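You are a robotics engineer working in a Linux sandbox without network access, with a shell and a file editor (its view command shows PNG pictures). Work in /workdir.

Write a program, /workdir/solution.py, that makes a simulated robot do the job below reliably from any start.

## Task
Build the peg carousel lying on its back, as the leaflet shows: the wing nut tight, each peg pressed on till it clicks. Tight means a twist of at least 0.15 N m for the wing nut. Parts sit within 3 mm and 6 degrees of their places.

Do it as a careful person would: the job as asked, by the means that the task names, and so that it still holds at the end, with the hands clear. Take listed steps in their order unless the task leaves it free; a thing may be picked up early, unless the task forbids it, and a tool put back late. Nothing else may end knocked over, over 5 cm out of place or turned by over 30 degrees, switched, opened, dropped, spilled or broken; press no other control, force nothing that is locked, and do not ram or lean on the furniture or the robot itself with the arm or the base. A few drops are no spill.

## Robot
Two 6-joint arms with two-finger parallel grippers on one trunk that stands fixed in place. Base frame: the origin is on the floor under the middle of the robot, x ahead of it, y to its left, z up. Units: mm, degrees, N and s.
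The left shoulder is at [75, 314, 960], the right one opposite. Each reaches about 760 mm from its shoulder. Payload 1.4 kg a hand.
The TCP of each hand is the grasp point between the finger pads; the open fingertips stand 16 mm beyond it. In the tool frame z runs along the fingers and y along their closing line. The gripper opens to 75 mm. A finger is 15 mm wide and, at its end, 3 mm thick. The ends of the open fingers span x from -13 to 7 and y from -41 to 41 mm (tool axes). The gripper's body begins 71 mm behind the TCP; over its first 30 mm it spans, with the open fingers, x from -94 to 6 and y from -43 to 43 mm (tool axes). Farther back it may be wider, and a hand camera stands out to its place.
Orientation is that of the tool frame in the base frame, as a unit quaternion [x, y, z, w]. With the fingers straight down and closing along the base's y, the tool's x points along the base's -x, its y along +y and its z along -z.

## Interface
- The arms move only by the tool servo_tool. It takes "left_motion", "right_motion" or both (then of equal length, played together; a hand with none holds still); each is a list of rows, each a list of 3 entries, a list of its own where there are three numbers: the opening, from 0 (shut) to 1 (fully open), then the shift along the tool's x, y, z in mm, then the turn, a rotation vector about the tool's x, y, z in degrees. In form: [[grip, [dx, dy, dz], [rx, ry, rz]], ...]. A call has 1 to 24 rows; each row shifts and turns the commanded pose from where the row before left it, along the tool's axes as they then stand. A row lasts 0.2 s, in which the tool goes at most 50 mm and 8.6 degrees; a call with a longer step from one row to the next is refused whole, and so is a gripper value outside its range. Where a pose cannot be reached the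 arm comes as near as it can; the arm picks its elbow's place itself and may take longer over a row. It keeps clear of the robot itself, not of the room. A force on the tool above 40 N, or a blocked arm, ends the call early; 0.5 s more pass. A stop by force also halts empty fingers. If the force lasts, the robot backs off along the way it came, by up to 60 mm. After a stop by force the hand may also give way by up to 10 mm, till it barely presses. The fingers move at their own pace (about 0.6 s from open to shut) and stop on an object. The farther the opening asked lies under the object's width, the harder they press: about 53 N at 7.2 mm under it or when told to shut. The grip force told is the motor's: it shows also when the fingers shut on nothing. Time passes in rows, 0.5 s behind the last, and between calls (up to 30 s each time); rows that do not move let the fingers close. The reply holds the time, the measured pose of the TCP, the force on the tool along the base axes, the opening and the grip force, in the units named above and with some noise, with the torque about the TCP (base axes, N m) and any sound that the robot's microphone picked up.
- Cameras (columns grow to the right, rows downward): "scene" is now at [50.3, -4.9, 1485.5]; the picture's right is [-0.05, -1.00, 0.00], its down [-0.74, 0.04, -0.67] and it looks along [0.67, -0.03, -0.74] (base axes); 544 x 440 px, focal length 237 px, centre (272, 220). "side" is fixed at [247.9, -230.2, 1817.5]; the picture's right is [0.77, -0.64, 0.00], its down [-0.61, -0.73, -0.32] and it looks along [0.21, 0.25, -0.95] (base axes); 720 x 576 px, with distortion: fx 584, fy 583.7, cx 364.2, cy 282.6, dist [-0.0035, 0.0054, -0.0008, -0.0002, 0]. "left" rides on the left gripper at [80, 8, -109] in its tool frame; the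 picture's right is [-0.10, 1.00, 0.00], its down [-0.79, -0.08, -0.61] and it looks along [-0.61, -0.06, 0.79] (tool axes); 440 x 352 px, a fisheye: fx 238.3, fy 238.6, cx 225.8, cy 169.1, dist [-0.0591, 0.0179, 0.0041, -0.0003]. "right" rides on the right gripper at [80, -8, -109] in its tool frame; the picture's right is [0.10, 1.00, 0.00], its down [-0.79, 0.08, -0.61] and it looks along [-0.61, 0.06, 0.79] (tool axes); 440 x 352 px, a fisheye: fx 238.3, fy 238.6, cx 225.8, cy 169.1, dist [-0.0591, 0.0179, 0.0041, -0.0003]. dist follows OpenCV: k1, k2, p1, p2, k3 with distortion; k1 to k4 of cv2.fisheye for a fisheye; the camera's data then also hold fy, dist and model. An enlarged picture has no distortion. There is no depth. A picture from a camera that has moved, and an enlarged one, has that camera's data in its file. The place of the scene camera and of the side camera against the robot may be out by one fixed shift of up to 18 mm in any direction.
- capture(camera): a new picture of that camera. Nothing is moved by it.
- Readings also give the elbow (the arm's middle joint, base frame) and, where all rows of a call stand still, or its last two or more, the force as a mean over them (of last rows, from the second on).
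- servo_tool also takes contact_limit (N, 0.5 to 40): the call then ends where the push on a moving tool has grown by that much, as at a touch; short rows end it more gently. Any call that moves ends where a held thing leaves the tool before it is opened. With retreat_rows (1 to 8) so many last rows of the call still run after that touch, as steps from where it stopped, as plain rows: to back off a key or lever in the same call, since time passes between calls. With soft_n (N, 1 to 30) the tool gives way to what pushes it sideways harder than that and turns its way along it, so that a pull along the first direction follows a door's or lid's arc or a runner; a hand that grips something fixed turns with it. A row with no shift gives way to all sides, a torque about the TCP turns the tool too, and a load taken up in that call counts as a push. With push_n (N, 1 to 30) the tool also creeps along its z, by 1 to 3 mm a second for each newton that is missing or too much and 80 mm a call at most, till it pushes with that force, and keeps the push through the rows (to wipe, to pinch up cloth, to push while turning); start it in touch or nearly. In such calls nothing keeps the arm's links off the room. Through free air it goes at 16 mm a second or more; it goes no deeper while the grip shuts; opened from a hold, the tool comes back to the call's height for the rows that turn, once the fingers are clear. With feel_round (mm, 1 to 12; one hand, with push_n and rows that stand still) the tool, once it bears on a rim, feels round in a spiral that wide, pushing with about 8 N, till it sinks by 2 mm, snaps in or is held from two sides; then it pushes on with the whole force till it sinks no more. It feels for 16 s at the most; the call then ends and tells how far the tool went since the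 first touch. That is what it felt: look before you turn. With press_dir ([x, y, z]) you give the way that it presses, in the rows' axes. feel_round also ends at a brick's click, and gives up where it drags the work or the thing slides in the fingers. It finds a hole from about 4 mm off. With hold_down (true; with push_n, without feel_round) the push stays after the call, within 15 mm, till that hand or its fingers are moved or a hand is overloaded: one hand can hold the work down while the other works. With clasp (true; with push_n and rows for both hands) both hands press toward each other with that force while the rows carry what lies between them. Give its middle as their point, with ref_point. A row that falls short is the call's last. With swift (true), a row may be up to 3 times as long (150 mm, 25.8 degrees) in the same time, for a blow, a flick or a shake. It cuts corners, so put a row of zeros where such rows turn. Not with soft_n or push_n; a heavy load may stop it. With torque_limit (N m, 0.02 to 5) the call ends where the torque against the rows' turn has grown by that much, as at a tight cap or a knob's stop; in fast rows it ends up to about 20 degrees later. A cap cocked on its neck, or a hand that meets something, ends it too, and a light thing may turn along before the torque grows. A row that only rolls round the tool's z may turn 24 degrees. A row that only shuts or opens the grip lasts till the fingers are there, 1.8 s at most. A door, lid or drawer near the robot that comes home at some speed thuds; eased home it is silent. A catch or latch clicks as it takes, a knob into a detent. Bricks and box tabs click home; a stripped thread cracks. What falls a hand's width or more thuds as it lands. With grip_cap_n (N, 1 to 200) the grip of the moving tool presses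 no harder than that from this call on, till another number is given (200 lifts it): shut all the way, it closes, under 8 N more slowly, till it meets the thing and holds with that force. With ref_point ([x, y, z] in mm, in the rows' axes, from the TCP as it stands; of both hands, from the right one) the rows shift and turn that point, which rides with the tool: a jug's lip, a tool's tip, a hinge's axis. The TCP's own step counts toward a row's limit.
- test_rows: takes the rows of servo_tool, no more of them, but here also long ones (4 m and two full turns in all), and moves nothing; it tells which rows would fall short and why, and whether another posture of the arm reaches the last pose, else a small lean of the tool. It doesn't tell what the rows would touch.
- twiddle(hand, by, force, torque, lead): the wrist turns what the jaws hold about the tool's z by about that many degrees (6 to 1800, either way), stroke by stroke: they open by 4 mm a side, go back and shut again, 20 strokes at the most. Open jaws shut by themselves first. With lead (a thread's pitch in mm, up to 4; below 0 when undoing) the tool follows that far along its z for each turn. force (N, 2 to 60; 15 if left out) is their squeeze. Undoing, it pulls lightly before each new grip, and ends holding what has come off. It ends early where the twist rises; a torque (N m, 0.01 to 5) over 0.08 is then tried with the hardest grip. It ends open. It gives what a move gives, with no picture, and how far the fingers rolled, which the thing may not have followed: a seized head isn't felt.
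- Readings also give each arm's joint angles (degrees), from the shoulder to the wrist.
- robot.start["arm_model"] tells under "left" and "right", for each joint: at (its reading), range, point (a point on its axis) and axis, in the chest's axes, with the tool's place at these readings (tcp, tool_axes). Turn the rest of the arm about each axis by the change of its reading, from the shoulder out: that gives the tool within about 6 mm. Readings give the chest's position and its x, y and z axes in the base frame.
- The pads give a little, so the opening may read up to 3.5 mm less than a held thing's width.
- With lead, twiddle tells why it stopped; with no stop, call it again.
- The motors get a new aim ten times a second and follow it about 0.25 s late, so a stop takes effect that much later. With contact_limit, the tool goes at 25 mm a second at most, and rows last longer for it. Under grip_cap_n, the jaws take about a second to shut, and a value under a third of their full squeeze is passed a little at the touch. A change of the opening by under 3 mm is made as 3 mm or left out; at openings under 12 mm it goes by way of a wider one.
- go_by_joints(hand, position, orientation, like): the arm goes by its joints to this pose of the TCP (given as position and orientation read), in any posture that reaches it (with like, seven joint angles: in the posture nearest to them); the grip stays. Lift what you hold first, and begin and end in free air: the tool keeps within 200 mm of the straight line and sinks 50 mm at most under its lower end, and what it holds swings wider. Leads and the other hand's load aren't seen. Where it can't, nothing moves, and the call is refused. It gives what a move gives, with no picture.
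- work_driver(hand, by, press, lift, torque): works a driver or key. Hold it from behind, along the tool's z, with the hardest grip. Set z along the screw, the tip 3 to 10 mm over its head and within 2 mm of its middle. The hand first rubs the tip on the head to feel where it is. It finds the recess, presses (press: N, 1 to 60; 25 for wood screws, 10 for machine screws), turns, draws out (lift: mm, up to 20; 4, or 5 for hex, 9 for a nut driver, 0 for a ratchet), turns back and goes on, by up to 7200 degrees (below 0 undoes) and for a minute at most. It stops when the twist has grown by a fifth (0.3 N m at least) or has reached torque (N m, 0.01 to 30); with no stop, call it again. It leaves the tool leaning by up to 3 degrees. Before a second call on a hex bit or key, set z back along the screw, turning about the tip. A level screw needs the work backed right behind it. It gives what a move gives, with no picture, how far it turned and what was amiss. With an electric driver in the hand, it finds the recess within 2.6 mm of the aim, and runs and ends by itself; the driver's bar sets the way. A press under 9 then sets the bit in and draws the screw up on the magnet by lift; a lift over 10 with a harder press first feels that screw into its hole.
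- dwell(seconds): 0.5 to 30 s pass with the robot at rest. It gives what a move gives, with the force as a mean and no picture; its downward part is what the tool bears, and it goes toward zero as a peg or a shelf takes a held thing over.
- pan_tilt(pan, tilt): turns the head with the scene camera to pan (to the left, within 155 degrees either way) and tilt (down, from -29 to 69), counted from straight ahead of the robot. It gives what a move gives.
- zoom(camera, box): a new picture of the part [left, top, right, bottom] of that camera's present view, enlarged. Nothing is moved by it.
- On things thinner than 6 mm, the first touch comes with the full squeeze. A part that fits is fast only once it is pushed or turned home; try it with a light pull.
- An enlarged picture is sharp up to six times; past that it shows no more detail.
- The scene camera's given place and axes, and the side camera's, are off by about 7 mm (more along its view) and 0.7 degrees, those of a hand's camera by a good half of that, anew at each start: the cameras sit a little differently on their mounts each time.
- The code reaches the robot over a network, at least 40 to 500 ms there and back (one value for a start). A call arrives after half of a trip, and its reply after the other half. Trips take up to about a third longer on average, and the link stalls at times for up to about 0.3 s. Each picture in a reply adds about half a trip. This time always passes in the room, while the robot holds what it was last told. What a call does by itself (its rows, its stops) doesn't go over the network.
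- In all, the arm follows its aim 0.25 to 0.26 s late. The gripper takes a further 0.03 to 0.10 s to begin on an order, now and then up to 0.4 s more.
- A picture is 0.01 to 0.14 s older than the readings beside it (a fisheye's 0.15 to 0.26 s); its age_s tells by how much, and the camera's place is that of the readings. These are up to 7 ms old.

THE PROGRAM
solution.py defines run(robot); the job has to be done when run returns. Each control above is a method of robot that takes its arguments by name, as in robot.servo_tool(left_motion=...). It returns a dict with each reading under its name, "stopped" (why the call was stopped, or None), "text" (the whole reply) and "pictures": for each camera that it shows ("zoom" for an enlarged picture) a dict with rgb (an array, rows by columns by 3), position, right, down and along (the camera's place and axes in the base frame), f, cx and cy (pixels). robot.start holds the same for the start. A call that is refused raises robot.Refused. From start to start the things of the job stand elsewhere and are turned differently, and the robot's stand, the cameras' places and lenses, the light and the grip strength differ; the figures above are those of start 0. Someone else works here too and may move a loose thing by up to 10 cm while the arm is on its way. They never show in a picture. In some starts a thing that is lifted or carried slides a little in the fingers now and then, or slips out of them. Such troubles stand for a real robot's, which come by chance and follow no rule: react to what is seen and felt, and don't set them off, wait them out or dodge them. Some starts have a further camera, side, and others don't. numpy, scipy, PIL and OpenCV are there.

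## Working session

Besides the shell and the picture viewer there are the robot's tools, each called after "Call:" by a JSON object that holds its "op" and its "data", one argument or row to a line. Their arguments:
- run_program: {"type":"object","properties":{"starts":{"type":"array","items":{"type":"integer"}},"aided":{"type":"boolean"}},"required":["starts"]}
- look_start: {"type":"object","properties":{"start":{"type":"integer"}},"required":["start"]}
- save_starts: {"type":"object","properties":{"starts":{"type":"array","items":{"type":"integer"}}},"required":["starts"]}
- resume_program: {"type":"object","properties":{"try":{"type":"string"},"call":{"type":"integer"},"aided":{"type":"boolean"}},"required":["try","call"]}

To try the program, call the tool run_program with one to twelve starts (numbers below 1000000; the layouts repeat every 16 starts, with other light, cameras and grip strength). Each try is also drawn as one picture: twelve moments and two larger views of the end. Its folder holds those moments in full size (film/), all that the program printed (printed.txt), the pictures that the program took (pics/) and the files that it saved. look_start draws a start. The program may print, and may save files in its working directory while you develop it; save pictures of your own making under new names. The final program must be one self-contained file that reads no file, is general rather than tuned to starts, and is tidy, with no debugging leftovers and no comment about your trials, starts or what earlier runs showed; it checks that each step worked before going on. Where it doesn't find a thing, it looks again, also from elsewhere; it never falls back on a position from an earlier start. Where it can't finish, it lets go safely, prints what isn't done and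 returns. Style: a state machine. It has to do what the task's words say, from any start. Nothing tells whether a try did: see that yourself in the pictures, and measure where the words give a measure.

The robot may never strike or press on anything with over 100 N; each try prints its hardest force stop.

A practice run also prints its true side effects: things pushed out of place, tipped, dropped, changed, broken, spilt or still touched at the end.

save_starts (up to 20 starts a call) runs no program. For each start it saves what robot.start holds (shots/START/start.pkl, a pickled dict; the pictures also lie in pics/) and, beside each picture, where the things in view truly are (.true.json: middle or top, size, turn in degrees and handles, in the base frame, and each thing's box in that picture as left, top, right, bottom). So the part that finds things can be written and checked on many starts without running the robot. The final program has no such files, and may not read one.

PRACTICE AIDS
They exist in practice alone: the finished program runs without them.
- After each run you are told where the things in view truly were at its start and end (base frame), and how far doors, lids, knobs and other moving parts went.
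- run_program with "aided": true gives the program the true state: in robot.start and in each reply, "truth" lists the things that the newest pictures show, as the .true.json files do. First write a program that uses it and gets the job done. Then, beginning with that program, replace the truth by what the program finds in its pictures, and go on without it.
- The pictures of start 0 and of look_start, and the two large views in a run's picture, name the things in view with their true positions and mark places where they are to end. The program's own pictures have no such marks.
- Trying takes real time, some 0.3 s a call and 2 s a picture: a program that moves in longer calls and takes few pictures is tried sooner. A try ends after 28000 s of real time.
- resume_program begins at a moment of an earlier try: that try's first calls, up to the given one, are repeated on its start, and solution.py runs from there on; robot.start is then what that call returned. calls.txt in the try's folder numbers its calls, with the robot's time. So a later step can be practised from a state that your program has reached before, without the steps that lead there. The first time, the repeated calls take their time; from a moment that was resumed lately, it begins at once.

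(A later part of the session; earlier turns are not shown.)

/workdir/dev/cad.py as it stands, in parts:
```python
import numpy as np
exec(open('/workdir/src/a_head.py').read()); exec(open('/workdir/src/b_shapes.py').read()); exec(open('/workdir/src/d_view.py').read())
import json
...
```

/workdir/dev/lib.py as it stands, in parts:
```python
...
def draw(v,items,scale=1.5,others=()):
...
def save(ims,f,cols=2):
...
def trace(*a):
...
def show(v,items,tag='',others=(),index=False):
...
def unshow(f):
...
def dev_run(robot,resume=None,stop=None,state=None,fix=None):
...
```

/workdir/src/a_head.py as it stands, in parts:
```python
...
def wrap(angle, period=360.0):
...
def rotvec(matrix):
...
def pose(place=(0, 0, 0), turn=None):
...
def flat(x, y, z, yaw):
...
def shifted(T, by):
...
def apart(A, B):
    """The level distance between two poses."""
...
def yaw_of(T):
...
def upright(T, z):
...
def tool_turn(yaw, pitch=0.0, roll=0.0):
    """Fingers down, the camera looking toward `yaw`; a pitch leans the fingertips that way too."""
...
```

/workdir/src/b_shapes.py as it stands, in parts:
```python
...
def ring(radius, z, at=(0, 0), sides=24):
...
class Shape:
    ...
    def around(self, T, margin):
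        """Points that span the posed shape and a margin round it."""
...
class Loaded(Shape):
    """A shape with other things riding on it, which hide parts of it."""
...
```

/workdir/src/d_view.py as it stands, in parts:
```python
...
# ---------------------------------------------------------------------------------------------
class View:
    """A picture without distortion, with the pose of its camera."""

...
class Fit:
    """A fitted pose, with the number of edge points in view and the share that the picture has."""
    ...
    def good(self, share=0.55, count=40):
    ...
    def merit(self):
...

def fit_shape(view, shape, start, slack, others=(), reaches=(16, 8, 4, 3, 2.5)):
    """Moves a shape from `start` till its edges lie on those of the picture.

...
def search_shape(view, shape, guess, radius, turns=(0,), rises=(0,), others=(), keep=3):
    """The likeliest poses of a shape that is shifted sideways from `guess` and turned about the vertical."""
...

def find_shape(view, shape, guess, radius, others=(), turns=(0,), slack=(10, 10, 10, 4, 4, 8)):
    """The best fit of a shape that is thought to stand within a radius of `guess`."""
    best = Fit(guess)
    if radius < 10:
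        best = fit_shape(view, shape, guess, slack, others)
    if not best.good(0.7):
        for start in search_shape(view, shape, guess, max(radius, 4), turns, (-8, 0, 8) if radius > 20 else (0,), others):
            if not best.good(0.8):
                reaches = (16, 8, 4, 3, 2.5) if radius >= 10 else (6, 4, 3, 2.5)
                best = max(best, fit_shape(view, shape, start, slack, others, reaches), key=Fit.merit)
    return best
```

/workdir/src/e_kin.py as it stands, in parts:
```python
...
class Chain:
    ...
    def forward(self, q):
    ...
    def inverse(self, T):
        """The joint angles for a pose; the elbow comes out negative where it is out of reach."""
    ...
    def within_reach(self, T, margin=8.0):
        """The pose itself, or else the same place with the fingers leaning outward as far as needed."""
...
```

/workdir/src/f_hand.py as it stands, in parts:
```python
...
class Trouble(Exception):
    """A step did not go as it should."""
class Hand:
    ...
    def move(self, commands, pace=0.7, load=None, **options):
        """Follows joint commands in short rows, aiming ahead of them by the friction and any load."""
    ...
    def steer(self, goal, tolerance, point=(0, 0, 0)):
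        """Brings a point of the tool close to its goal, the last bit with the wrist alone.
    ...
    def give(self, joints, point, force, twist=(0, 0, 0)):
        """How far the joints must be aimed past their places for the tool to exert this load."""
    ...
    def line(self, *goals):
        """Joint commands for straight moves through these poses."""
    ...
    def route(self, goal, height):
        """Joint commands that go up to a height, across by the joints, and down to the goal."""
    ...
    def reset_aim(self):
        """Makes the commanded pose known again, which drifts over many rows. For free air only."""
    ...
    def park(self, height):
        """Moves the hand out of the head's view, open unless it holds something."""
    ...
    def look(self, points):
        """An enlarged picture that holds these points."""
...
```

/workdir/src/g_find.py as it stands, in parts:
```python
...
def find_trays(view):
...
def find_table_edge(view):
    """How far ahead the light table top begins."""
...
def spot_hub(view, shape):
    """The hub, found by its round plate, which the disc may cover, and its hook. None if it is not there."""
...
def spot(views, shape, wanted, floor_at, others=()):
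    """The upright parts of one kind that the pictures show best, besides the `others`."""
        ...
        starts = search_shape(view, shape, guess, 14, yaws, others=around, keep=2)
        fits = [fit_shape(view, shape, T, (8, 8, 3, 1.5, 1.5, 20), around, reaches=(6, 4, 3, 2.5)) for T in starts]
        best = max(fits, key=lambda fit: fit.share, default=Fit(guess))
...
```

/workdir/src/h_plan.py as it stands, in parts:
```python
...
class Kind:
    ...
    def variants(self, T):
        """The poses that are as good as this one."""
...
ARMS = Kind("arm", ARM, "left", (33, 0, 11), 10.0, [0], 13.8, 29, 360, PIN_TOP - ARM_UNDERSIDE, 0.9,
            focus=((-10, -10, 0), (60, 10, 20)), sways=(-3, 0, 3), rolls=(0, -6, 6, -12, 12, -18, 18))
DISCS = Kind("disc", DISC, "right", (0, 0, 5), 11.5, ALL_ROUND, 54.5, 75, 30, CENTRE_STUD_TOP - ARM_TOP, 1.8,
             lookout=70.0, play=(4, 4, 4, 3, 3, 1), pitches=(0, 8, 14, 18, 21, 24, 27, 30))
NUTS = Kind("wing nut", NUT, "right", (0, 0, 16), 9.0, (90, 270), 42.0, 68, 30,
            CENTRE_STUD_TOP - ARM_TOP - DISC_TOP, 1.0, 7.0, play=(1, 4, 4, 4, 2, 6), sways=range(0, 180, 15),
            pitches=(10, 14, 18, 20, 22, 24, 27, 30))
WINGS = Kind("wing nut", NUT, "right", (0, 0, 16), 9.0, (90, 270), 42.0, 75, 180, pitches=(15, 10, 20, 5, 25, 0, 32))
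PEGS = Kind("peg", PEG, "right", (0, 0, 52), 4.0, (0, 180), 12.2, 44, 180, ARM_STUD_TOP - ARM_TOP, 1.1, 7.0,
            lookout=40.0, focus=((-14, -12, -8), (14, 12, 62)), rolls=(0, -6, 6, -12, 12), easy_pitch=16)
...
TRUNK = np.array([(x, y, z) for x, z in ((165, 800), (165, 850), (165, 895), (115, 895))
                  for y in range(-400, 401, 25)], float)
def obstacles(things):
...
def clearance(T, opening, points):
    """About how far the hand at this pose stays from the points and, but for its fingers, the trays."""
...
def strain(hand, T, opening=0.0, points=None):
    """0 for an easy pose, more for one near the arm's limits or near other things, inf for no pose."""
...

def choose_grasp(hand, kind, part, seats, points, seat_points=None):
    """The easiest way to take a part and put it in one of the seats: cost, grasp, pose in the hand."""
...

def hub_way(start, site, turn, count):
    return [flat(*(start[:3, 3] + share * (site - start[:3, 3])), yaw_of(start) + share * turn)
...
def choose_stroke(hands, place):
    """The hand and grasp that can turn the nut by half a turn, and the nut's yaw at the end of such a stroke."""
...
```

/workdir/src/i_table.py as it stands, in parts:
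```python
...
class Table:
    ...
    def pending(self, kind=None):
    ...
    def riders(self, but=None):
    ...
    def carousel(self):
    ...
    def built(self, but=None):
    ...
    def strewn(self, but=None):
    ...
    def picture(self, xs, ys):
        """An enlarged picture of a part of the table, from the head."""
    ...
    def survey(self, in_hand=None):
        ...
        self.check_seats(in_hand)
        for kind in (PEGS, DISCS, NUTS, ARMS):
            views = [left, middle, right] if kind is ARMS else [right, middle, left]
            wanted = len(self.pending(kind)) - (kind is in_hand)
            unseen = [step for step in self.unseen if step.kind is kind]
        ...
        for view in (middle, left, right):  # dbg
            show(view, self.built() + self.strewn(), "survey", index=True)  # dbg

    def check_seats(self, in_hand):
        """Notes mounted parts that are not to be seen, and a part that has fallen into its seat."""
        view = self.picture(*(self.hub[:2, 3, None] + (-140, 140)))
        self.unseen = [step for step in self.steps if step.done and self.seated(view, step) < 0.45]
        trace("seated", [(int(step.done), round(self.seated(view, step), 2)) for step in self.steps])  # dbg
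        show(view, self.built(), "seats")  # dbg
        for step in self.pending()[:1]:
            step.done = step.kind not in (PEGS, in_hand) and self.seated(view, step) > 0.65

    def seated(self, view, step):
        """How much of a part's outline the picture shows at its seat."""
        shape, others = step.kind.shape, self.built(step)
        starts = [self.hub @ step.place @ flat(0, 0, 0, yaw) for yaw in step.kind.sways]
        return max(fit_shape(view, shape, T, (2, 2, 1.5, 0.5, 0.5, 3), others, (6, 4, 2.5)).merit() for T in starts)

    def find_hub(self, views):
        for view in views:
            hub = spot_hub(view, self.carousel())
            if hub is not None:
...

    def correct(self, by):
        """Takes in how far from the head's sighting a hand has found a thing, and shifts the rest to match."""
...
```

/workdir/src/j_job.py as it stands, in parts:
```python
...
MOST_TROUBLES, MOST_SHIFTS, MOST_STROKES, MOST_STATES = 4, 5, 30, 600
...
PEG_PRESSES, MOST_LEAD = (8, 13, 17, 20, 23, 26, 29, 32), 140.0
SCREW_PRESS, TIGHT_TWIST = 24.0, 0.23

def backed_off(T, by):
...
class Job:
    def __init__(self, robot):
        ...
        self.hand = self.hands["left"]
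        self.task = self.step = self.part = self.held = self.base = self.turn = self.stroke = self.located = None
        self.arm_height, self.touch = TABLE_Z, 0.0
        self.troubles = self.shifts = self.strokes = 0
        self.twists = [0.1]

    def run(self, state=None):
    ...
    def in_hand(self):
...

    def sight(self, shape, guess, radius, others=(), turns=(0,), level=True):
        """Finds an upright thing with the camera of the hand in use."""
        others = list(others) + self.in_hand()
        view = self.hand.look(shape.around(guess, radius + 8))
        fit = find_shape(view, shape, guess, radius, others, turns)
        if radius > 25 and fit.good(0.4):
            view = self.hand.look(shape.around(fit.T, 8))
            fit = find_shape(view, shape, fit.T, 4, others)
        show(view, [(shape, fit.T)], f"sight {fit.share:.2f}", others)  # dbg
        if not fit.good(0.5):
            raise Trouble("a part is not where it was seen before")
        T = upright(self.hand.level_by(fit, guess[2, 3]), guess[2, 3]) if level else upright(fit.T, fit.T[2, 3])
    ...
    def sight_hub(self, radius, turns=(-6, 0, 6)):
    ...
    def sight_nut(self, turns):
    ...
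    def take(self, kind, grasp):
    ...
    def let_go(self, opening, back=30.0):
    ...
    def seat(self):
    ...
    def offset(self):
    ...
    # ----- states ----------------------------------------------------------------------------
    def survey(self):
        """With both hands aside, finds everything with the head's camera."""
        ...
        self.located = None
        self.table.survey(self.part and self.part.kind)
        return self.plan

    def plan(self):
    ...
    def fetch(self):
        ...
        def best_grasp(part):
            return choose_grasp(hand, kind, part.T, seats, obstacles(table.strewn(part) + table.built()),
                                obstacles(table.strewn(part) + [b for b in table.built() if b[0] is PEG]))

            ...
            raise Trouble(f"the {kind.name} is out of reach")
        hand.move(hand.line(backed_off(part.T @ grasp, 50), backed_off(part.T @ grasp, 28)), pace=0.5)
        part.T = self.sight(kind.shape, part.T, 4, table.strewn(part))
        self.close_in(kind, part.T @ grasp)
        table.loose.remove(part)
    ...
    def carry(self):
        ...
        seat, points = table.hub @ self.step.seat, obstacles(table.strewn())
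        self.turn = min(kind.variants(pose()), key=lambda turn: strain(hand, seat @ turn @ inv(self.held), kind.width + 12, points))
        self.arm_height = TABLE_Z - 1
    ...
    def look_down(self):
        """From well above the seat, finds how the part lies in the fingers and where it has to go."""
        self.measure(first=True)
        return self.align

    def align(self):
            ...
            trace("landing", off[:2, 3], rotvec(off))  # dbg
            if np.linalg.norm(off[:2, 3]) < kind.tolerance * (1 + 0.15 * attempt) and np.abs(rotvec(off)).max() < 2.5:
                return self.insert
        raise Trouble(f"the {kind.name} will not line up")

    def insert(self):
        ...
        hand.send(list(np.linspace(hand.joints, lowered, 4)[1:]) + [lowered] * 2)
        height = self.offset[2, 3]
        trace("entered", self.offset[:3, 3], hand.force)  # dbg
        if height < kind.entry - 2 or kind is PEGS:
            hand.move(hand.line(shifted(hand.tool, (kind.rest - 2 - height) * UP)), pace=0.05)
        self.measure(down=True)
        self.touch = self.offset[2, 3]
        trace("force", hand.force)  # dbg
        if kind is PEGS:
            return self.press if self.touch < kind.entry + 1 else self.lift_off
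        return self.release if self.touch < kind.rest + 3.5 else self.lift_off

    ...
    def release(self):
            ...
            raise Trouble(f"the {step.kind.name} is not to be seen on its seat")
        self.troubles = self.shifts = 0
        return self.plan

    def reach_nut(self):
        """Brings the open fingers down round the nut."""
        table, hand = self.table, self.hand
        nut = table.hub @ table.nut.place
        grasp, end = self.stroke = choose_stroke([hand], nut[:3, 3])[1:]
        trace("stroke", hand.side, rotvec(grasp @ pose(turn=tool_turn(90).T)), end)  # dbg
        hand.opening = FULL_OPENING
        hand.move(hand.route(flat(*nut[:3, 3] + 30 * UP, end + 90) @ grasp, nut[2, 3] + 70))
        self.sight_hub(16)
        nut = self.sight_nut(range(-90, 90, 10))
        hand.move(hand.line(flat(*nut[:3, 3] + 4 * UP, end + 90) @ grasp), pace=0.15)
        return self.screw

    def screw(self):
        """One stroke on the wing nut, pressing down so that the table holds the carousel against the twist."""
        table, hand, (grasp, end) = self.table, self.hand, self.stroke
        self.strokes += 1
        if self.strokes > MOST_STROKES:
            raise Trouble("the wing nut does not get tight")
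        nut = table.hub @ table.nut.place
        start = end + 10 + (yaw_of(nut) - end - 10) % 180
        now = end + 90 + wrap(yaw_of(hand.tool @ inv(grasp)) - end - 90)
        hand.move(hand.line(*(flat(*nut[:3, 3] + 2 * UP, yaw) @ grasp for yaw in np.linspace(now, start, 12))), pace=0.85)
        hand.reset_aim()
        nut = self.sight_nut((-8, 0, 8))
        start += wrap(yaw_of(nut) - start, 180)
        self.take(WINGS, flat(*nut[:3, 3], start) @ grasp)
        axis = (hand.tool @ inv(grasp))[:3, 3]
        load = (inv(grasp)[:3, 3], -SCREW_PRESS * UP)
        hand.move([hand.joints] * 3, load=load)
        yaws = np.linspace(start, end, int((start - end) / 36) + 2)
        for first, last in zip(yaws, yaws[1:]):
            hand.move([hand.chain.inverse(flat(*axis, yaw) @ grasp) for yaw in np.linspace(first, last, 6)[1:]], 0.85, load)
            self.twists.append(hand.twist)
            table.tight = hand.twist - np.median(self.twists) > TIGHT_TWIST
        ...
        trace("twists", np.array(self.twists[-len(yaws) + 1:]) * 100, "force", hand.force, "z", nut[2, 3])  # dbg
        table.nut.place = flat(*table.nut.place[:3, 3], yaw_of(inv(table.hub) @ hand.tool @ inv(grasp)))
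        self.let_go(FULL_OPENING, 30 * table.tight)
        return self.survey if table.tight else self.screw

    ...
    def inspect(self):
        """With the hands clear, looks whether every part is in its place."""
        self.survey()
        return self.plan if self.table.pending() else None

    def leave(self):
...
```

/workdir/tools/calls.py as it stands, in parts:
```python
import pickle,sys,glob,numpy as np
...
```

```bash
cd /workdir && for a in "55 385 394" "55 473 480" "61 328 336" "61 448 455" "53 451 458" "53 436 443"; do echo == $a; python tools/calls.py 033_start$a | cut -c1-140; done
```

```text
== 55 385 394
385 r ask [ 0.00 -0.37  0.00  0.00  0.00 -0.00] off [ 0.04  0.03  0.04 -0.03  0.02  0.00] F [1.4, 0.3, -1.7]
386 r ask [-0.04 -0.03 -0.04  0.03 -0.02 -0.00] off [ 0.02  0.04  0.07 -0.05  0.02  0.10] F [0.2, 0.1, -0.0]
387 r ask [ 0.00  4.90  3.42  1.46 -0.32  0.02] off [ 0.06 -4.46 -3.17 -1.75  0.23 -0.12] F [-1.3, -1.0, 19.8]
388 r ask [  0.04   6.05   0.50   8.45   2.04  29.93] off [ 0.07 -4.25 -3.38 -0.29  0.50 -0.48] F [1.0, -1.4, 20.5]
389 r ask [ 0.00  0.00  0.00  0.00  0.00  0.00] off [-0.06 -0.40 -0.13  0.21  0.10  0.05] F [-1.6, -2.0, 3.0]
390 r ask [ 0.06  0.40  0.13 -0.21 -0.10 -0.05] off [-0.06 -0.38 -0.22  0.00  0.10 -0.10] F [-0.4, -0.6, 1.1]
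391 r ask [ -0.99  -4.84   5.74 -15.24 -18.02 -94.95] off [ 0.40  0.88 -0.19 -0.23  0.58  1.73] F [1.0, 2.6, -1.0]
392 r ask [ -0.54   4.07  -6.60  18.66 -12.69 -87.91] off [ 0.03  0.04  0.18  0.10 -0.50  0.48] F [0.5, -0.1, -0.3]
== 55 473 480
473 r ask [-1.62  3.96  2.75  4.41  5.20 29.53] off [ 0.42 -3.92 -2.84 -1.43 -0.99 -0.61] F [1.9, 1.9, 18.0]
474 r ask [-0.97  3.83  2.84  6.25  3.41 30.58] off [ 0.38 -4.00 -2.85 -1.26 -0.84 -0.53] F [0.8, 2.0, 18.7]
475 r ask [ 0.00 -0.00 -0.00  0.00  0.00  0.00] off [-0.00 -0.29 -0.20  0.14 -0.09 -0.04] F [1.3, 0.4, 5.2]
476 r ask [ 0.00  0.29  0.20 -0.14  0.09  0.04] off [ 0.06 -0.35 -0.20 -0.46 -0.11 -0.04] F [0.9, 0.4, 2.0]
477 r ask [  3.09  -0.58  -1.11  -6.10 -13.17 -91.53] off [-0.53 -0.07  0.61 -0.04  0.64  1.65] F [-0.9, -1.5, -1.2]
478 r ask [  2.40   0.11   0.20  10.76  -8.12 -84.96] off [-0.30 -0.22 -0.11  0.00 -0.50  0.40] F [0.4, 1.0, -0.3]
== 61 328 336
328 r ask [ 0.00  7.46  4.31  2.50 -0.20 -0.11] off [ 0.08 -7.27 -3.63 -2.54  0.28  0.04] F [0.8, 0.5, 21.9]
329 r ask [ 0.08  9.61 -0.94  8.54  2.27 19.86] off [-0.08 -7.10 -3.89 -0.70  0.01 -0.57] F [0.2, 0.1, 22.1]
330 r ask [  0.10   8.73   0.77   6.01   0.82  19.88] off [-0.05 -6.99 -4.08  0.59  0.24 -0.51] F [0.9, 0.2, 23.5]
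331 r ask [ 0.00 -0.00  0.00 -0.00 -0.00  0.00] off [-0.03 -0.39 -0.16 -0.18 -0.04  0.09] F [-2.2, -2.3, 2.9]
332 r ask [ 0.03  0.39  0.16  0.18  0.04 -0.09] off [-0.02 -0.32 -0.39  0.34 -0.02  0.03] F [0.0, -0.3, 1.1]
333 r ask [ -0.61  -6.43  10.41 -20.36 -16.91 -94.82] off [ 0.34  1.59 -0.64  0.67  0.85  1.70] F [2.7, 4.7, -1.6]
334 r ask [ -0.36   4.40  -9.18  19.40 -13.75 -87.59] off [-0.01 -0.32  0.59 -0.33 -0.21  0.32] F [-2.5, -3.0, -0.4]
== 61 448 455
448 r ask [  0.19   8.45   1.06   7.73   5.25  31.35] off [-0.02 -6.86 -4.39 -0.75  0.45 -1.11] F [0.2, 1.1, 22.6]
449 r ask [ 0.07  9.38 -0.53  9.12  1.60 32.14] off [-0.01 -6.87 -4.21  0.76  0.56 -1.30] F [0.6, 1.6, 23.0]
450 r ask [ 0.00  0.00  0.00 -0.00  0.00  0.00] off [-0.06 -0.27 -0.36 -0.11 -0.04 -0.06] F [-1.1, -0.3, 3.4]
451 r ask [ 0.06  0.27  0.36  0.11  0.04  0.06] off [-0.02 -0.32 -0.40 -0.39 -0.06 -0.07] F [0.7, 1.0, 1.5]
452 r ask [ -0.63  -6.42   9.98 -19.37 -17.37 -94.73] off [ 0.26  1.62 -0.66  0.67  0.88  1.86] F [2.6, 3.2, -1.6]
453 r ask [ -0.27   4.50  -9.49  19.70 -13.60 -87.74] off [-0.05 -0.20  0.18 -0.15 -0.13  0.30] F [-1.7, -0.6, -1.1]
== 53 451 458
451 r ask [-0.75  6.96  3.87  3.69  4.98 30.62] off [ 0.23 -6.99 -3.62 -0.47 -0.40 -0.99] F [3.3, 0.8, 22.0]
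452 r ask [-0.54  6.94  3.62  5.39  2.60 31.28] off [ 0.18 -7.07 -3.80 -0.32 -0.54 -0.74] F [0.3, 0.2, 21.5]
453 r ask [ 0.00  0.00 -0.00  0.00 -0.00  0.00] off [ 0.06 -0.26 -0.28  0.21 -0.08  0.13] F [1.5, 1.5, 4.2]
454 r ask [-0.06  0.26  0.28 -0.21  0.08 -0.13] off [ 0.08 -0.29 -0.38  0.18 -0.04  0.14] F [-0.5, -0.1, 0.7]
455 r ask [  1.93  -0.21  -1.21  -8.32 -13.37 -92.83] off [-0.58  0.06  0.81 -0.03  0.70  1.86] F [-1.7, -2.1, -0.5]
456 r ask [  1.65  -0.05   0.01  10.79  -8.41 -86.01] off [-0.18  0.09 -0.16  0.09  0.01  0.44] F [1.8, -0.7, -0.3]
== 53 436 443
436 r ask [-0.92  7.04  3.81  3.72  4.94 30.29] off [ 0.36 -7.00 -3.96 -0.34 -0.57 -1.07] F [0.9, 1.8, 21.8]
437 r ask [-0.66  6.96  3.96  5.23  2.78 31.29] off [ 0.35 -7.08 -3.75 -0.25 -0.58 -0.71] F [1.0, 2.0, 21.2]
438 r ask [ 0.00 -0.00  0.00  0.00  0.00  0.00] off [ 0.03 -0.33 -0.31  0.12 -0.04 -0.02] F [-2.9, -2.2, 1.4]
439 r ask [-0.03  0.33  0.31 -0.12  0.04  0.02] off [ 0.02 -0.52 -0.08 -0.11 -0.16 -0.04] F [-0.1, -0.0, -0.3]
440 r ask [  1.96   0.84  -1.67  -7.98 -13.24 -92.73] off [-0.56 -0.80  0.97 -0.09  0.67  1.71] F [-4.6, -3.4, -0.1]
441 r ask [  1.62  -0.04  -0.15  10.84  -8.36 -85.82] off [-0.28 -0.02  0.08 -0.13 -0.05  0.27] F [-0.6, -1.3, -1.6]
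```

```bash
cd /workdir && for s in 50 51 53 54 55 56 58 60 61 63; do grep seated runs/033_start$s/log.txt | tail -2 | sed 's/[(),]//g; s/ 0 0\.[0-9]*/ -/g; s/ 1 0\././g' | sed "s/^/$s /"; done; python - <<'EOF'
import glob,sys; sys.path.insert(0,'/workdir/dev')
from lib import *
ims=[]
for s in (51,54):
    for f in sorted(glob.glob(f'/workdir/runs/033_start{s}/dbg_*.pkl'))[::-1]:
        v,items,others,tag=unshow(f)
        if tag=='seats': ims.append(draw(v,items,1.3,others)); break
save(ims,'/workdir/v/a.png',2)
EOF
```

```text
50 [1004] seated [1 0.78.85.81.83.87.77.64.84.8 - -.65.8 -]
50 [1163] seated [1 0.82.86.83.83.88.85.63.79.78.79.88.77.82.8]
51 [847] seated [1 0.85.7.82.82.86.84.43.81 - - - -.86 -]
51 [972] seated [1 0.83.71.66.82.87.83.41.8 - - - -.84 -]
53 [959] seated [1 0.9.88.84.88.9.77.72.8.84 - -.85.86 -]
53 [1150] seated [1 0.84.86.82.88.89.82.72.83.83.84.82.81.83.69]
54 [1333] seated [1 0.86.83.87.86.83.84.33.8.87.58 -.85.82 -]
54 [1409] seated [1 0.88.83.87.87.82.84.35.79.88.58 -.85.82 -]
55 [658] seated [1 0.81.84.86.54.81.85.67.82 - - - - - -]
55 [720] seated [1 0.8.82.85.53.8.86.68.84 - - - - - -]
56 [557] seated [1 0.81.88.85.82.86.82.72.84 - - - - - -]
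56 [977] seated [1 0.83.86.89.75.81.88.73.86.8.9.75.81.82.89]
58 [753] seated [1 0.87.9.79.88.86.87.75.82 - - - - - -]
58 [843] seated [1 0.86.89.76.88.86.87.76.81 - - - - - -]
60 [995] seated [1 0.84.86.83.86.89.83.7.82 - - - - - -]
60 [1013] seated [1 0.83.87.81.86.89.83.64.8 - - - - - -]
61 [590] seated [1 0.84.81.79.81.86.81.74.83 - - - - - -]
61 [683] seated [1 0.85.8.8.84.85.77.74.79 - - - - - -]
63 [909] seated [1 0.8.89.85.83.87.78.79.79 - - - - - -]
63 [969] seated [1 0.8.89.86.85.88.8.78.77 - - - - - -]
```

View /workdir/v/a.png

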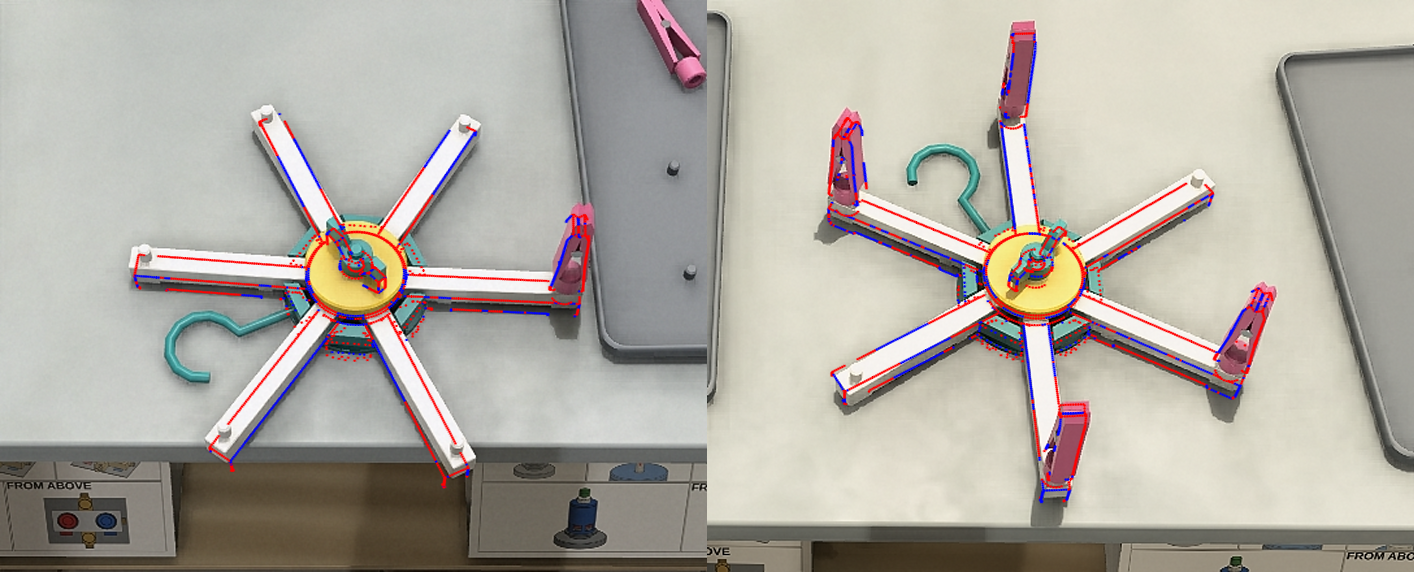

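```bash
cd /workdir && cat > /tmp/e2.py <<'EOF'
import sys; sys.path.insert(0,'tools'); from ed import *
J='src/j_job.py'; P='src/h_plan.py'; T='src/i_table.py'; V='src/d_view.py'
cut(V,'def find_shape(',None,'''def find_shape(view, shape, guess, radius, others=(), turns=(0,), slack=(10, 10, 10, 4, 4, 8)):
    """The best fit of a shape that is thought to stand within a radius of `guess`."""
    best = fit_shape(view, shape, guess, slack, others) if radius < 10 else Fit(guess)
    if best.good(0.7):
        return best
    starts = search_shape(view, shape, guess, max(radius, 4), turns, (-8, 0, 8) if radius > 20 else (0,), others)
    first, second = (WIDE, NARROW) if radius >= 10 else (NARROW, WIDE)
    for enough, reaches, turn in ((0.8, first, 0), (0.6, second, 0), (0.6, NARROW, -7), (0.6, NARROW, 7)):
        for start in starts if turn == 0 else [best.T @ flat(0, 0, 0, turn)]:
            if not best.good(enough):
                best = max(best, fit_shape(view, shape, start, slack, others, reaches), key=Fit.merit)
    return best


''')
sub(V,'def fit_shape(view, shape, start, slack, others=(), reaches=(16, 8, 4, 3, 2.5)):','def fit_shape(view, shape, start, slack, others=(), reaches=WIDE):')
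sub(V,'class View:','''WIDE, NARROW = (16, 8, 4, 3, 2.5), (6, 4, 3, 2.5)


class View:''')
sub('src/g_find.py','around, reaches=(6, 4, 3, 2.5))','around, NARROW)')
# seats
cut(T,'    def check_seats(','    def find_hub(','''    def check_seats(self, in_hand):
        """Notes mounted parts that are not to be seen, and a part that has fallen into its seat."""
        view = self.picture(*(self.hub[:2, 3, None] + (-140, 140)))
        hub = fit_shape(view, self.carousel(), self.hub, (4, 4, 5, 1, 1, 2), reaches=(10,) + NARROW).T

        def seated(step):
            others = [(Loaded(HUB, self.riders(step)), hub)]
            starts = [hub @ step.place @ flat(0, 0, 0, yaw) for yaw in step.kind.sways]
            return max(fit_shape(view, step.kind.shape, T, (2, 2, 1.5, 0.5, 0.5, 3), others, NARROW).merit()
                       for T in starts)

        self.unseen = [step for step in self.steps if step.done and seated(step) < 0.45]
        trace("seated", [(int(step.done), round(seated(step), 2)) for step in self.steps])  # dbg
        show(view, [(self.carousel(), hub)], "seats")  # dbg
        for step in self.pending()[:1]:
            step.done = step.kind not in (PEGS, in_hand) and seated(step) > 0.65

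''')
# planning
cut(P,'def choose_grasp(','def hub_way(','''def seat_strain(hand, kind, T, points=None):
    """The strain at a seat. A press aims far past it, and the robot follows no aim close to its trunk."""
    cost = strain(hand, T, kind.width + 12, points)
    if kind is PEGS and np.isfinite(cost):
        joints = hand.chain.inverse(T)
        aim = hand.chain.forward(joints + hand.give(joints, (0, 0, 50), -26 * UP))
        cost += 1.5 * max(0, -1 - clearance(aim, 0, TRUNK))
    return cost


def choose_grasp(hand, kind, part, seats, points, seat_points, failed):
    """The easiest way to take a part and put it in one of the seats: cost, grasp, pose in the hand."""
    best = (np.inf, None, None)
    for grasp, square, cost in sorted(kind.grasps, key=lambda option: option[2]):
        cost += 4 * sum(np.abs(rotvec(inv(grasp) @ other)).max() < 7 for other in failed)
        if cost < best[0] and np.isfinite(strain(hand, part @ grasp)):
            cost += strain(hand, part @ grasp, kind.opening, points)
            if cost < best[0]:
                cost += min(seat_strain(hand, kind, seat @ square, seat_points) for seat in seats)
                best = min(best, (cost, grasp, inv(square)), key=lambda option: option[0])
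    return best


def seat_cost(hand, kind, seat, held=None):
    """How hard it is for a hand to bring a part to this seat, with any grasp or the one it has."""
    if held is not None:
        return min(seat_strain(hand, kind, variant @ inv(held)) for variant in kind.variants(seat))
    best = np.inf
    for grasp, square, cost in kind.grasps:
        if cost < best and np.array_equal(grasp, square):
            best = min(best, cost + seat_strain(hand, kind, seat @ square))
    return best


''')
sub(J,'key=lambda turn: strain(hand, seat @ turn @ inv(self.held), kind.width + 12, points))','key=lambda turn: seat_strain(hand, kind, seat @ turn @ inv(self.held), points))')
sub(J,'''                                obstacles(table.strewn(part) + [b for b in table.built() if b[0] is PEG]))''',
'''                                obstacles(table.strewn(part) + [b for b in table.built() if b[0] is PEG]), self.failed)''')
sub(J,'''        hand.move(hand.line(backed_off(part.T @ grasp, 50), backed_off(part.T @ grasp, 28)), pace=0.5)
        part.T = self.sight(kind.shape, part.T, 4, table.strewn(part))
''','''        self.failed.append(grasp)
        hand.move(hand.line(backed_off(part.T @ grasp, 50), backed_off(part.T @ grasp, 28)), pace=0.5)
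        hand.steer(backed_off(part.T @ grasp, 28), 5.0)
        part.T = self.sight(kind.shape, part.T, 4, table.strewn(part))
''')
sub(J,'        self.twists = [0.1]\n','        self.twists, self.failed = [0.1], []\n')
sub(J,'''        self.troubles = self.shifts = 0
''','''        self.troubles, self.shifts, self.failed = 0, 0, []
''')
cut(J,'    def sight(','        show(view, [(shape, fit.T)], f"sight','''    def sight(self, shape, guess, radius, others=(), turns=(0,), level=True):
        """Finds an upright thing with the camera of the hand in use."""
        others, fit = list(others) + self.in_hand(), Fit(guess)
        for radius in (radius, radius + 18):
            if not fit.good(0.5):
                view = self.hand.look(shape.around(guess, radius + 8))
                fit = find_shape(view, shape, guess, radius, others, turns)
                if radius > 25 and fit.good(0.4):
                    view = self.hand.look(shape.around(fit.T, 8))
                    fit = find_shape(view, shape, fit.T, 4, others)
''')
sub(J,'''        """From well above the seat, finds how the part lies in the fingers and where it has to go."""
''','''        """From well above the seat, finds how the part lies in the fingers and where it has to go."""
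        self.hand.reset_aim()
''')
sub(J,'''            if np.linalg.norm(off[:2, 3]) < kind.tolerance * (1 + 0.15 * attempt) and np.abs(rotvec(off)).max() < 2.5:
                return self.insert
''','''            lined_up = np.linalg.norm(off[:2, 3]) < kind.tolerance * (1 + 0.15 * attempt)
            if lined_up and np.abs(rotvec(off)).max() < 2.5 and self.offset[2, 3] > kind.entry + 1.5:
                return self.insert
''')
cut(J,'        height = self.offset[2, 3]\n        trace("entered"','        trace("force", hand.force)','''        trace("entered", self.offset[:3, 3], hand.force)  # dbg
        for push in (2, 6):
            if self.offset[2, 3] < kind.entry - 2 or kind is PEGS:
                hand.move(hand.line(shifted(hand.tool, (kind.rest - push - self.offset[2, 3]) * UP)), pace=0.05)
            self.measure(down=True)
            self.touch = self.offset[2, 3]
            if kind is PEGS or not kind.rest + 3.5 < self.touch < kind.entry - 3:
                break
''')
# screwing
sub(J,'SCREW_PRESS, TIGHT_TWIST = 24.0, 0.23','SCREW_PRESS, TIGHT_TWIST, OVER_WINGS = 24.0, 0.23, 22.0')
cut(J,'    def reach_nut(','        load = (inv(grasp)','''    def reach_nut(self):
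        """Brings the open fingers over the nut."""
        table, hand = self.table, self.hand
        nut = table.hub @ table.nut.place
        grasp, end = self.stroke = choose_stroke([hand], nut[:3, 3])[1:]
        trace("stroke", hand.side, rotvec(grasp @ pose(turn=tool_turn(90).T)), end)  # dbg
        hand.opening = FULL_OPENING
        hand.move(hand.route(flat(*nut[:3, 3] + 30 * UP, end + 90) @ grasp, nut[2, 3] + 70))
        self.sight_hub(16)
        self.home = self.sight_nut(range(-90, 90, 10))[:3, 3]
        return self.screw

    def screw(self):
        """One stroke on the wing nut, pressing down so that the table holds the carousel against the twist.

        The carousel creeps meanwhile, so each stroke also leans toward where it stood at first."""
        table, hand, (grasp, end) = self.table, self.hand, self.stroke
        self.strokes += 1
        if self.strokes > MOST_STROKES:
            raise Trouble("the wing nut does not get tight")
        nut = table.hub @ table.nut.place
        start = end + 10 + (yaw_of(nut) - end - 10) % 180
        now = end + 90 + wrap(yaw_of(hand.tool @ inv(grasp)) - end - 90)
        over = nut[:3, 3] + OVER_WINGS * UP
        hand.move(hand.line(*(flat(*over, yaw) @ grasp for yaw in np.linspace(now, start, 12))), pace=0.85)
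        hand.reset_aim()
        nut = self.sight_nut((-8, 0, 8))
        start += wrap(yaw_of(nut) - start, 180)
        hand.move(hand.line(*(flat(*nut[:3, 3] + z * UP, start) @ grasp for z in (OVER_WINGS - 4, 1))), pace=0.15)
        self.take(WINGS, flat(*nut[:3, 3], start) @ grasp)
        axis = (hand.tool @ inv(grasp))[:3, 3]
        homeward = np.clip(self.home - axis, -8, 8) * (1, 1, 0) / 180
        trace("homeward", homeward * 180)  # dbg
''')
sub(J,'''            hand.move([hand.chain.inverse(flat(*axis, yaw) @ grasp) for yaw in np.linspace(first, last, 6)[1:]], 0.85, load)
''','''            way = [flat(*axis + (start - yaw) * homeward, yaw) @ grasp for yaw in np.linspace(first, last, 6)[1:]]
            hand.move([hand.chain.inverse(T) for T in way], 0.85, load)
''')
sub(J,'''        table.nut.place = flat(*table.nut.place[:3, 3], yaw_of(inv(table.hub) @ hand.tool @ inv(grasp)))
        self.let_go(FULL_OPENING, 30 * table.tight)
''','''        table.nut.place = flat(*table.nut.place[:3, 3], yaw_of(inv(table.hub) @ hand.tool @ inv(grasp)))
        self.let_go(FULL_OPENING, OVER_WINGS + 3)
''')
sub(J,'self.turn = self.stroke = self.located = None','self.turn = None\n        self.stroke = self.home = self.located = None')
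EOF
python /tmp/e2.py; cat > /tmp/t.py <<'EOF'
import sys; sys.path.insert(0,'/workdir/dev')
from lib import *
for r,n,rad,turns in (('53',644,9,NUTS.sways),('56',260,25,(-5,0,5)),('52',148,4,(0,))):
    f=sorted(_f for _f in __import__('glob').glob(f'runs/033_start{r}/dbg_*.pkl') if int(_f.split('dbg_')[1][:4])<=n)[-1]
    v,items,others,tag=unshow(f); sh,T=items[0]; t=time.time()
    fit=find_shape(v,sh,upright(T,T[2,3]),rad,others,turns); print(r,tag,fit.share,fit.count,time.time()-t)
EOF
python /tmp/t.py; cat > solution.py <<'EOF'
import sys; sys.path.insert(0,'/workdir/dev')
from lib import *
def run(robot):
    dev_run(robot)
EOF
cat dev/t_plan.py | head -40
```

```text
53 sight 0.44 0.6958762886597938 194 0.13547682762145996
56 sight 0.49 0.9211356466876972 317 0.1274569034576416
52 sight 0.21 0.6271186440677966 177 0.1726984977722168
import sys; sys.path.insert(0,'/workdir/dev')
from truth import *
for s in range(16):
    st=pickle.load(open(f'shots/{s}/start.pkl','rb')); L,R=FakeHand(st,'left'),FakeHand(st,'right')
    th=things_of(s); P=[true_pose(t) for t in th]
    t=Table(None); t.trays=[T for sh,T in P if sh is None]; t.edge=EDGES[s]; t.hub=[T for sh,T in P if sh is HUB][0]
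    pegs=[T for sh,T in P if sh is PEG]
    if len(t.trays)<2:
        c=np.mean([T[:3,3] for T in pegs],0); y=yaw_of(pegs[0]); t.trays.append(flat(*(c+heading(y+90)*45),y))
    site=choose_site([L,R],t)[0]; site2=choose_site([R],t)[0]
    room=tray_gap(t.trays,site)
    sl=[seat_cost(L,ARMS,flat(*site,a)@pose((PIN_RADIUS,0,0))) for a in range(-180,180,10)]
    pc=[seat_cost(R,PEGS,flat(*site2,a)@pose((117,0,ARM_TOP))) for a in range(-180,180,10)]
    f=lambda v:''.join('x' if not np.isfinite(c) else str(min(9,int(c))) for c in v)
    print(s,site[:2].astype(int),'room',int(room),'inset',int(site[0]-t.edge),'slots',f(sl),'pegs',site2[:2].astype(int),f(pc),'disc %.1f nut %.1f'%(seat_cost(R,DISCS,flat(*site,0)@t.steps[6].seat),seat_cost(R,NUTS,flat(*site,0)@t.steps[7].seat)))
```

```bash
cd /workdir && sed -i 's/^class FakeHand.*/&/' dev/truth.py && grep -n "class FakeHand" -A6 dev/truth.py
```

```text
15:class FakeHand:
16-    def __init__(s,st,side): s.chain=Chain(st['arm_model'][side]['point'][0]); s.side=side
17-EDGES=dict(zip(range(16),(325,250,280,335,335,322,320,168,222,313,235,322,278,233,318,277)))
```

```bash
cd /workdir && sed -i '16a\    give=Hand.give' dev/truth.py && time python dev/t_plan.py
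```

```text
0 [438  63] room 137 inset 113 slots xxx2000000000000000000000014xxxxxxxx pegs [438  63] 000000000000199xxxxxxxxxxxxxxxx98100 disc 0.9 nut 1.5
1 [390   0] room 187 inset 140 slots xx2000000000000000000000014xxxxxxxxx pegs [390 -18] 000000000000000001156898661110000000 disc 0.0 nut 1.0
2 [399 -87] room 145 inset 119 slots x4101222222222222222221003xxxxxxxxxx pegs [ 420 -114] 000000000000000001111111100000000000 disc 0.0 nut 1.0
3 [447  15] room 145 inset 112 slots xxx100000111111111111000002xxxxxxxxx pegs [447  15] 000000000000017999999999999999500000 disc 0.0 nut 1.0
4 [447 -48] room 145 inset 112 slots xx3004222222222222222224014xxxxxxxxx pegs [471 -75] 000000000000011999999999999711000000 disc 0.0 nut 1.0
5 [441   0] room 170 inset 119 slots xx4100001111111111111000003xxxxxxxxx pegs [459 -27] 000000000000016999999999999994100000 disc 0.0 nut 1.0
6 [432 -87] room 146 inset 112 slots xx23xx6333222222223337xx13xxxxxxxxxx pegs [ 459 -111] 000000000000001126999999621100000000 disc 0.0 nut 1.0
7 [330   0] room 287 inset 162 slots x3000000000000000000000002xxxxxxxxxx pegs [ 330 -117] 271970000000000000000000000000101787 disc 0.0 nut 1.0
8 [360  66] room 146 inset 138 slots xx3000000000000000000000002xxxxxxxxx pegs [360  66] 000000000000000129999999999999411060 disc 0.0 nut 1.0
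9 [441   0] room 227 inset 128 slots xx4100001111111111111000003xxxxxxxxx pegs [450 -60] 000000000000001179999999999310000000 disc 0.0 nut 1.0
10 [372  36] room 164 inset 137 slots xx3000000000000000000000003xxxxxxxxx pegs [372  36] 001000000000000015999999999961100020 disc 0.0 nut 1.0
11 [441   0] room 223 inset 119 slots xx4100001111111111111000003xxxxxxxxx pegs [459 -57] 000000000000001699999999999811000000 disc 0.0 nut 1.0
12 [417   0] room 168 inset 139 slots xx3000000001111111000000003xxxxxxxxx pegs [417  -9] 000000000000000149999999999931000000 disc 0.0 nut 1.0
13 [372  36] room 155 inset 139 slots xx3000000000000000000000003xxxxxxxxx pegs [372  36] 001000000000000015999999999961100020 disc 0.0 nut 1.0
14 [441   0] room 238 inset 123 slots xx4100001111111111111000003xxxxxxxxx pegs [456 -69] 000000000000001289999999998210000000 disc 0.0 nut 1.0
15 [390 -96] room 140 inset 113 slots x4001222222222222222221014xxxxxxxxxx pegs [417 -96] 000000000000000001111111110000000000 disc 0.0 nut 1.0
real	0m2.432s
user	0m2.537s
sys	0m0.054s
```

```bash
cd /workdir && python - <<'EOF'
import glob,re,numpy as np
for d in sorted(glob.glob('runs/03[23]_*')):
    out=[]
    for l in open(d+'/log.txt'):
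        if 'STATE' in l: st=l.split()[-1]
        if '] grasp ' in l and 'error' not in l: kind=l.split()[2]
        if '] held ' in l:
            v=[float(x) for x in re.findall(r'-?\d+\.\d*',l.split('[',2)[2])]
            if np.abs(v[:3]).max()>2.5 or np.abs(v[3:]).max()>2.5: out.append(f"{l.split()[0]}{st}/{kind}{v}")
    print(d[5:],' '.join(out)[:600])
EOF
```

```text
032_start16 [194]carry/arm[0.4, -0.1, 2.6, -1.3, -0.3, 0.0] [223]carry/arm[-0.6, -0.3, 3.2, -1.0, -0.3, 0.4]
032_start18 [357]carry/wing[0.6, -3.3, -0.5, -0.1, -0.3, 0.2]
032_start19 [234]carry/arm[-0.9, -0.3, 3.3, -1.2, 1.1, 0.3]
032_start20 
032_start21 
032_start22 [127]carry/arm[0.9, 0.1, -0.2, 0.2, 2.6, -0.5]
032_start24 
032_start31 
033_start48 [247]carry/arm[-2.3, 0.1, 5.7, 1.6, -0.7, 1.2]
033_start50 
033_start51 [183]carry/arm[-3.7, -0.0, -0.6, 1.0, -1.2, 0.6] [619]carry/peg[1.4, 0.2, -3.3, -0.2, 1.1, 0.1]
033_start52 
033_start53 [675]carry/peg[1.4, -0.2, -3.0, -0.1, 0.5, -0.1] [755]carry/peg[2.1, -0.5, -3.3, -0.4, 0.6, -0.1] [1026]carry/peg[-0.1, 0.0, -4.9, -0.2, 2.0, 0.1]
033_start54 [270]carry/arm[9.0, 0.1, -2.3, 0.3, 2.8, -0.2] [410]align/arm[-2.7, 0.6, 1.0, -0.3, 0.1, -0.3]
033_start55 [162]carry/arm[-0.3, -0.0, 3.3, -0.8, -0.2, 0.6]
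033_start56 [188]carry/arm[2.4, 0.1, -1.3, -0.7, -4.5, 0.7] [322]carry/wing[0.2, 0.0, -2.6, -0.6, -0.7, 0.1]
033_start58 
033_start60 [409]carry/disc[-0.0, 0.7, -0.6, -4.1, -1.5, -0.3]
033_start61 
033_start63 [55]carry/arm[0.6, -0.4, -1.5, -0.4, 3.4, 0.4] [71]insert/arm[1.0, 0.1, -0.3, 0.5, -2.7, -0.0] [389]carry/disc[3.8, 1.0, -1.1, -0.4, 1.0, 0.1]
```

```bash
cd /workdir && cat > /tmp/e3.py <<'EOF'
import sys; sys.path.insert(0,'tools'); from ed import *
J='src/j_job.py'; P='src/h_plan.py'; T='src/i_table.py'; V='src/d_view.py'
cut(T,'    def survey(','        for kind in (PEGS, DISCS','''    def survey(self, in_hand, close_views=()):
        """Finds the things in the head's pictures and any others. Tells whether the next step has what it needs."""
        self.robot.pan_tilt(pan=0, tilt=58)
        self.lens = self.robot.capture(camera="scene")["pictures"]["scene"]
        whole = self.picture((120, 720), (-540, 540))
        middle, left, right = (self.picture((230, 690), ys) for ys in ((-210, 210), (90, 500), (-500, -90)))
        self.trays, self.edge = find_trays(whole), find_table_edge(whole)
        hubs = (spot_hub(view, self.carousel()) for view in (middle, left, right, *close_views))
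        self.hub, self.loose = next((hub for hub in hubs if hub is not None), None), []
        if self.hub is None:
            return False
        self.check_seats(in_hand)
''')
sub(T,'''            views = [left, middle, right] if kind is ARMS else [right, middle, left]
''','''            views = ([left, middle, right] if kind is ARMS else [right, middle, left]) + list(close_views)
''')
sub(T,'''            show(view, self.built() + self.strewn(), "survey", index=True)  # dbg
''','''            show(view, self.built() + self.strewn(), "survey", index=True)  # dbg
        for view in close_views:  # dbg
            show(view, self.built() + self.strewn(), "close", index=True)  # dbg
        return all(step.kind in [in_hand] + [part.kind for part in self.loose] for step in self.pending()[:1])
''')
cut(T,'    def find_hub(','    def correct(')
sub(J,'''        self.table.survey(self.part and self.part.kind)
        return self.plan
''','''        return self.plan if self.table.survey(self.part and self.part.kind) else self.search

    def search(self):
        """Looks for what the head has not found with the hands' cameras, from over the table."""
        views = []
        for hand in self.hands.values():
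            for x, y in SEARCH_PLACES * (1, np.sign(hand.chain.base[1])):
                over = pose((x, y, TABLE_Z), tool_turn(yaw_of(flat(0, 0, 0, 0)), 15))
                hand.move(hand.route(hand.chain.within_reach(backed_off(over, 185)), 905.0))
                views.append(hand.look(ring(140, TABLE_Z, (x, y))))
            hand.park(905.0)
        if not self.table.survey(self.part and self.part.kind, views):
            raise Trouble("the hub or the next part is nowhere to be seen standing")
        return self.plan
'''.replace('yaw_of(flat(0, 0, 0, 0))','0'))
sub(J,'SCREW_PRESS,','SEARCH_PLACES = np.array([(370, 330), (540, 330), (540, 110), (370, 110)])\nSCREW_PRESS,',1)
sub(J,'''        self.survey()
        return self.plan if self.table.pending() else None
''','''        following = self.survey()
        return following if self.table.pending() else None
''')
EOF
python /tmp/e3.py; grep -n "SEARCH_PLACES" src/j_job.py; cat > solution.py <<'EOF'
import sys; sys.path.insert(0,'/workdir/dev')
from lib import *
import lib
def run(robot):
    def fix(job):
        job.survey()
        job.search()
        t=job.table
        views=[unshow(f)[0] for f in sorted(lib._g.glob('dbg_*.pkl')) if unshow(f)[3]=='close']
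        for v in views:
            h=spot_hub(v,t.carousel())
            if h is not None: print('hub',h[:2,3],yaw_of(h),t.hub[:2,3],yaw_of(t.hub))
        for kind in (PEGS,DISCS,NUTS,ARMS):
            f=spot(views,kind.shape,len(t.pending(kind)),t.floor_at,t.built())
            print(kind.name,[min(round(apart(T,p.T)) for p in t.loose if p.kind is kind) for T in f])
        raise SystemExit
    dev_run(robot,fix=fix)
EOF
```

```text
7:SEARCH_PLACES = np.array([(370, 330), (540, 330), (540, 110), (370, 110)])
212:            for x, y in SEARCH_PLACES * (1, np.sign(hand.chain.base[1])):
```

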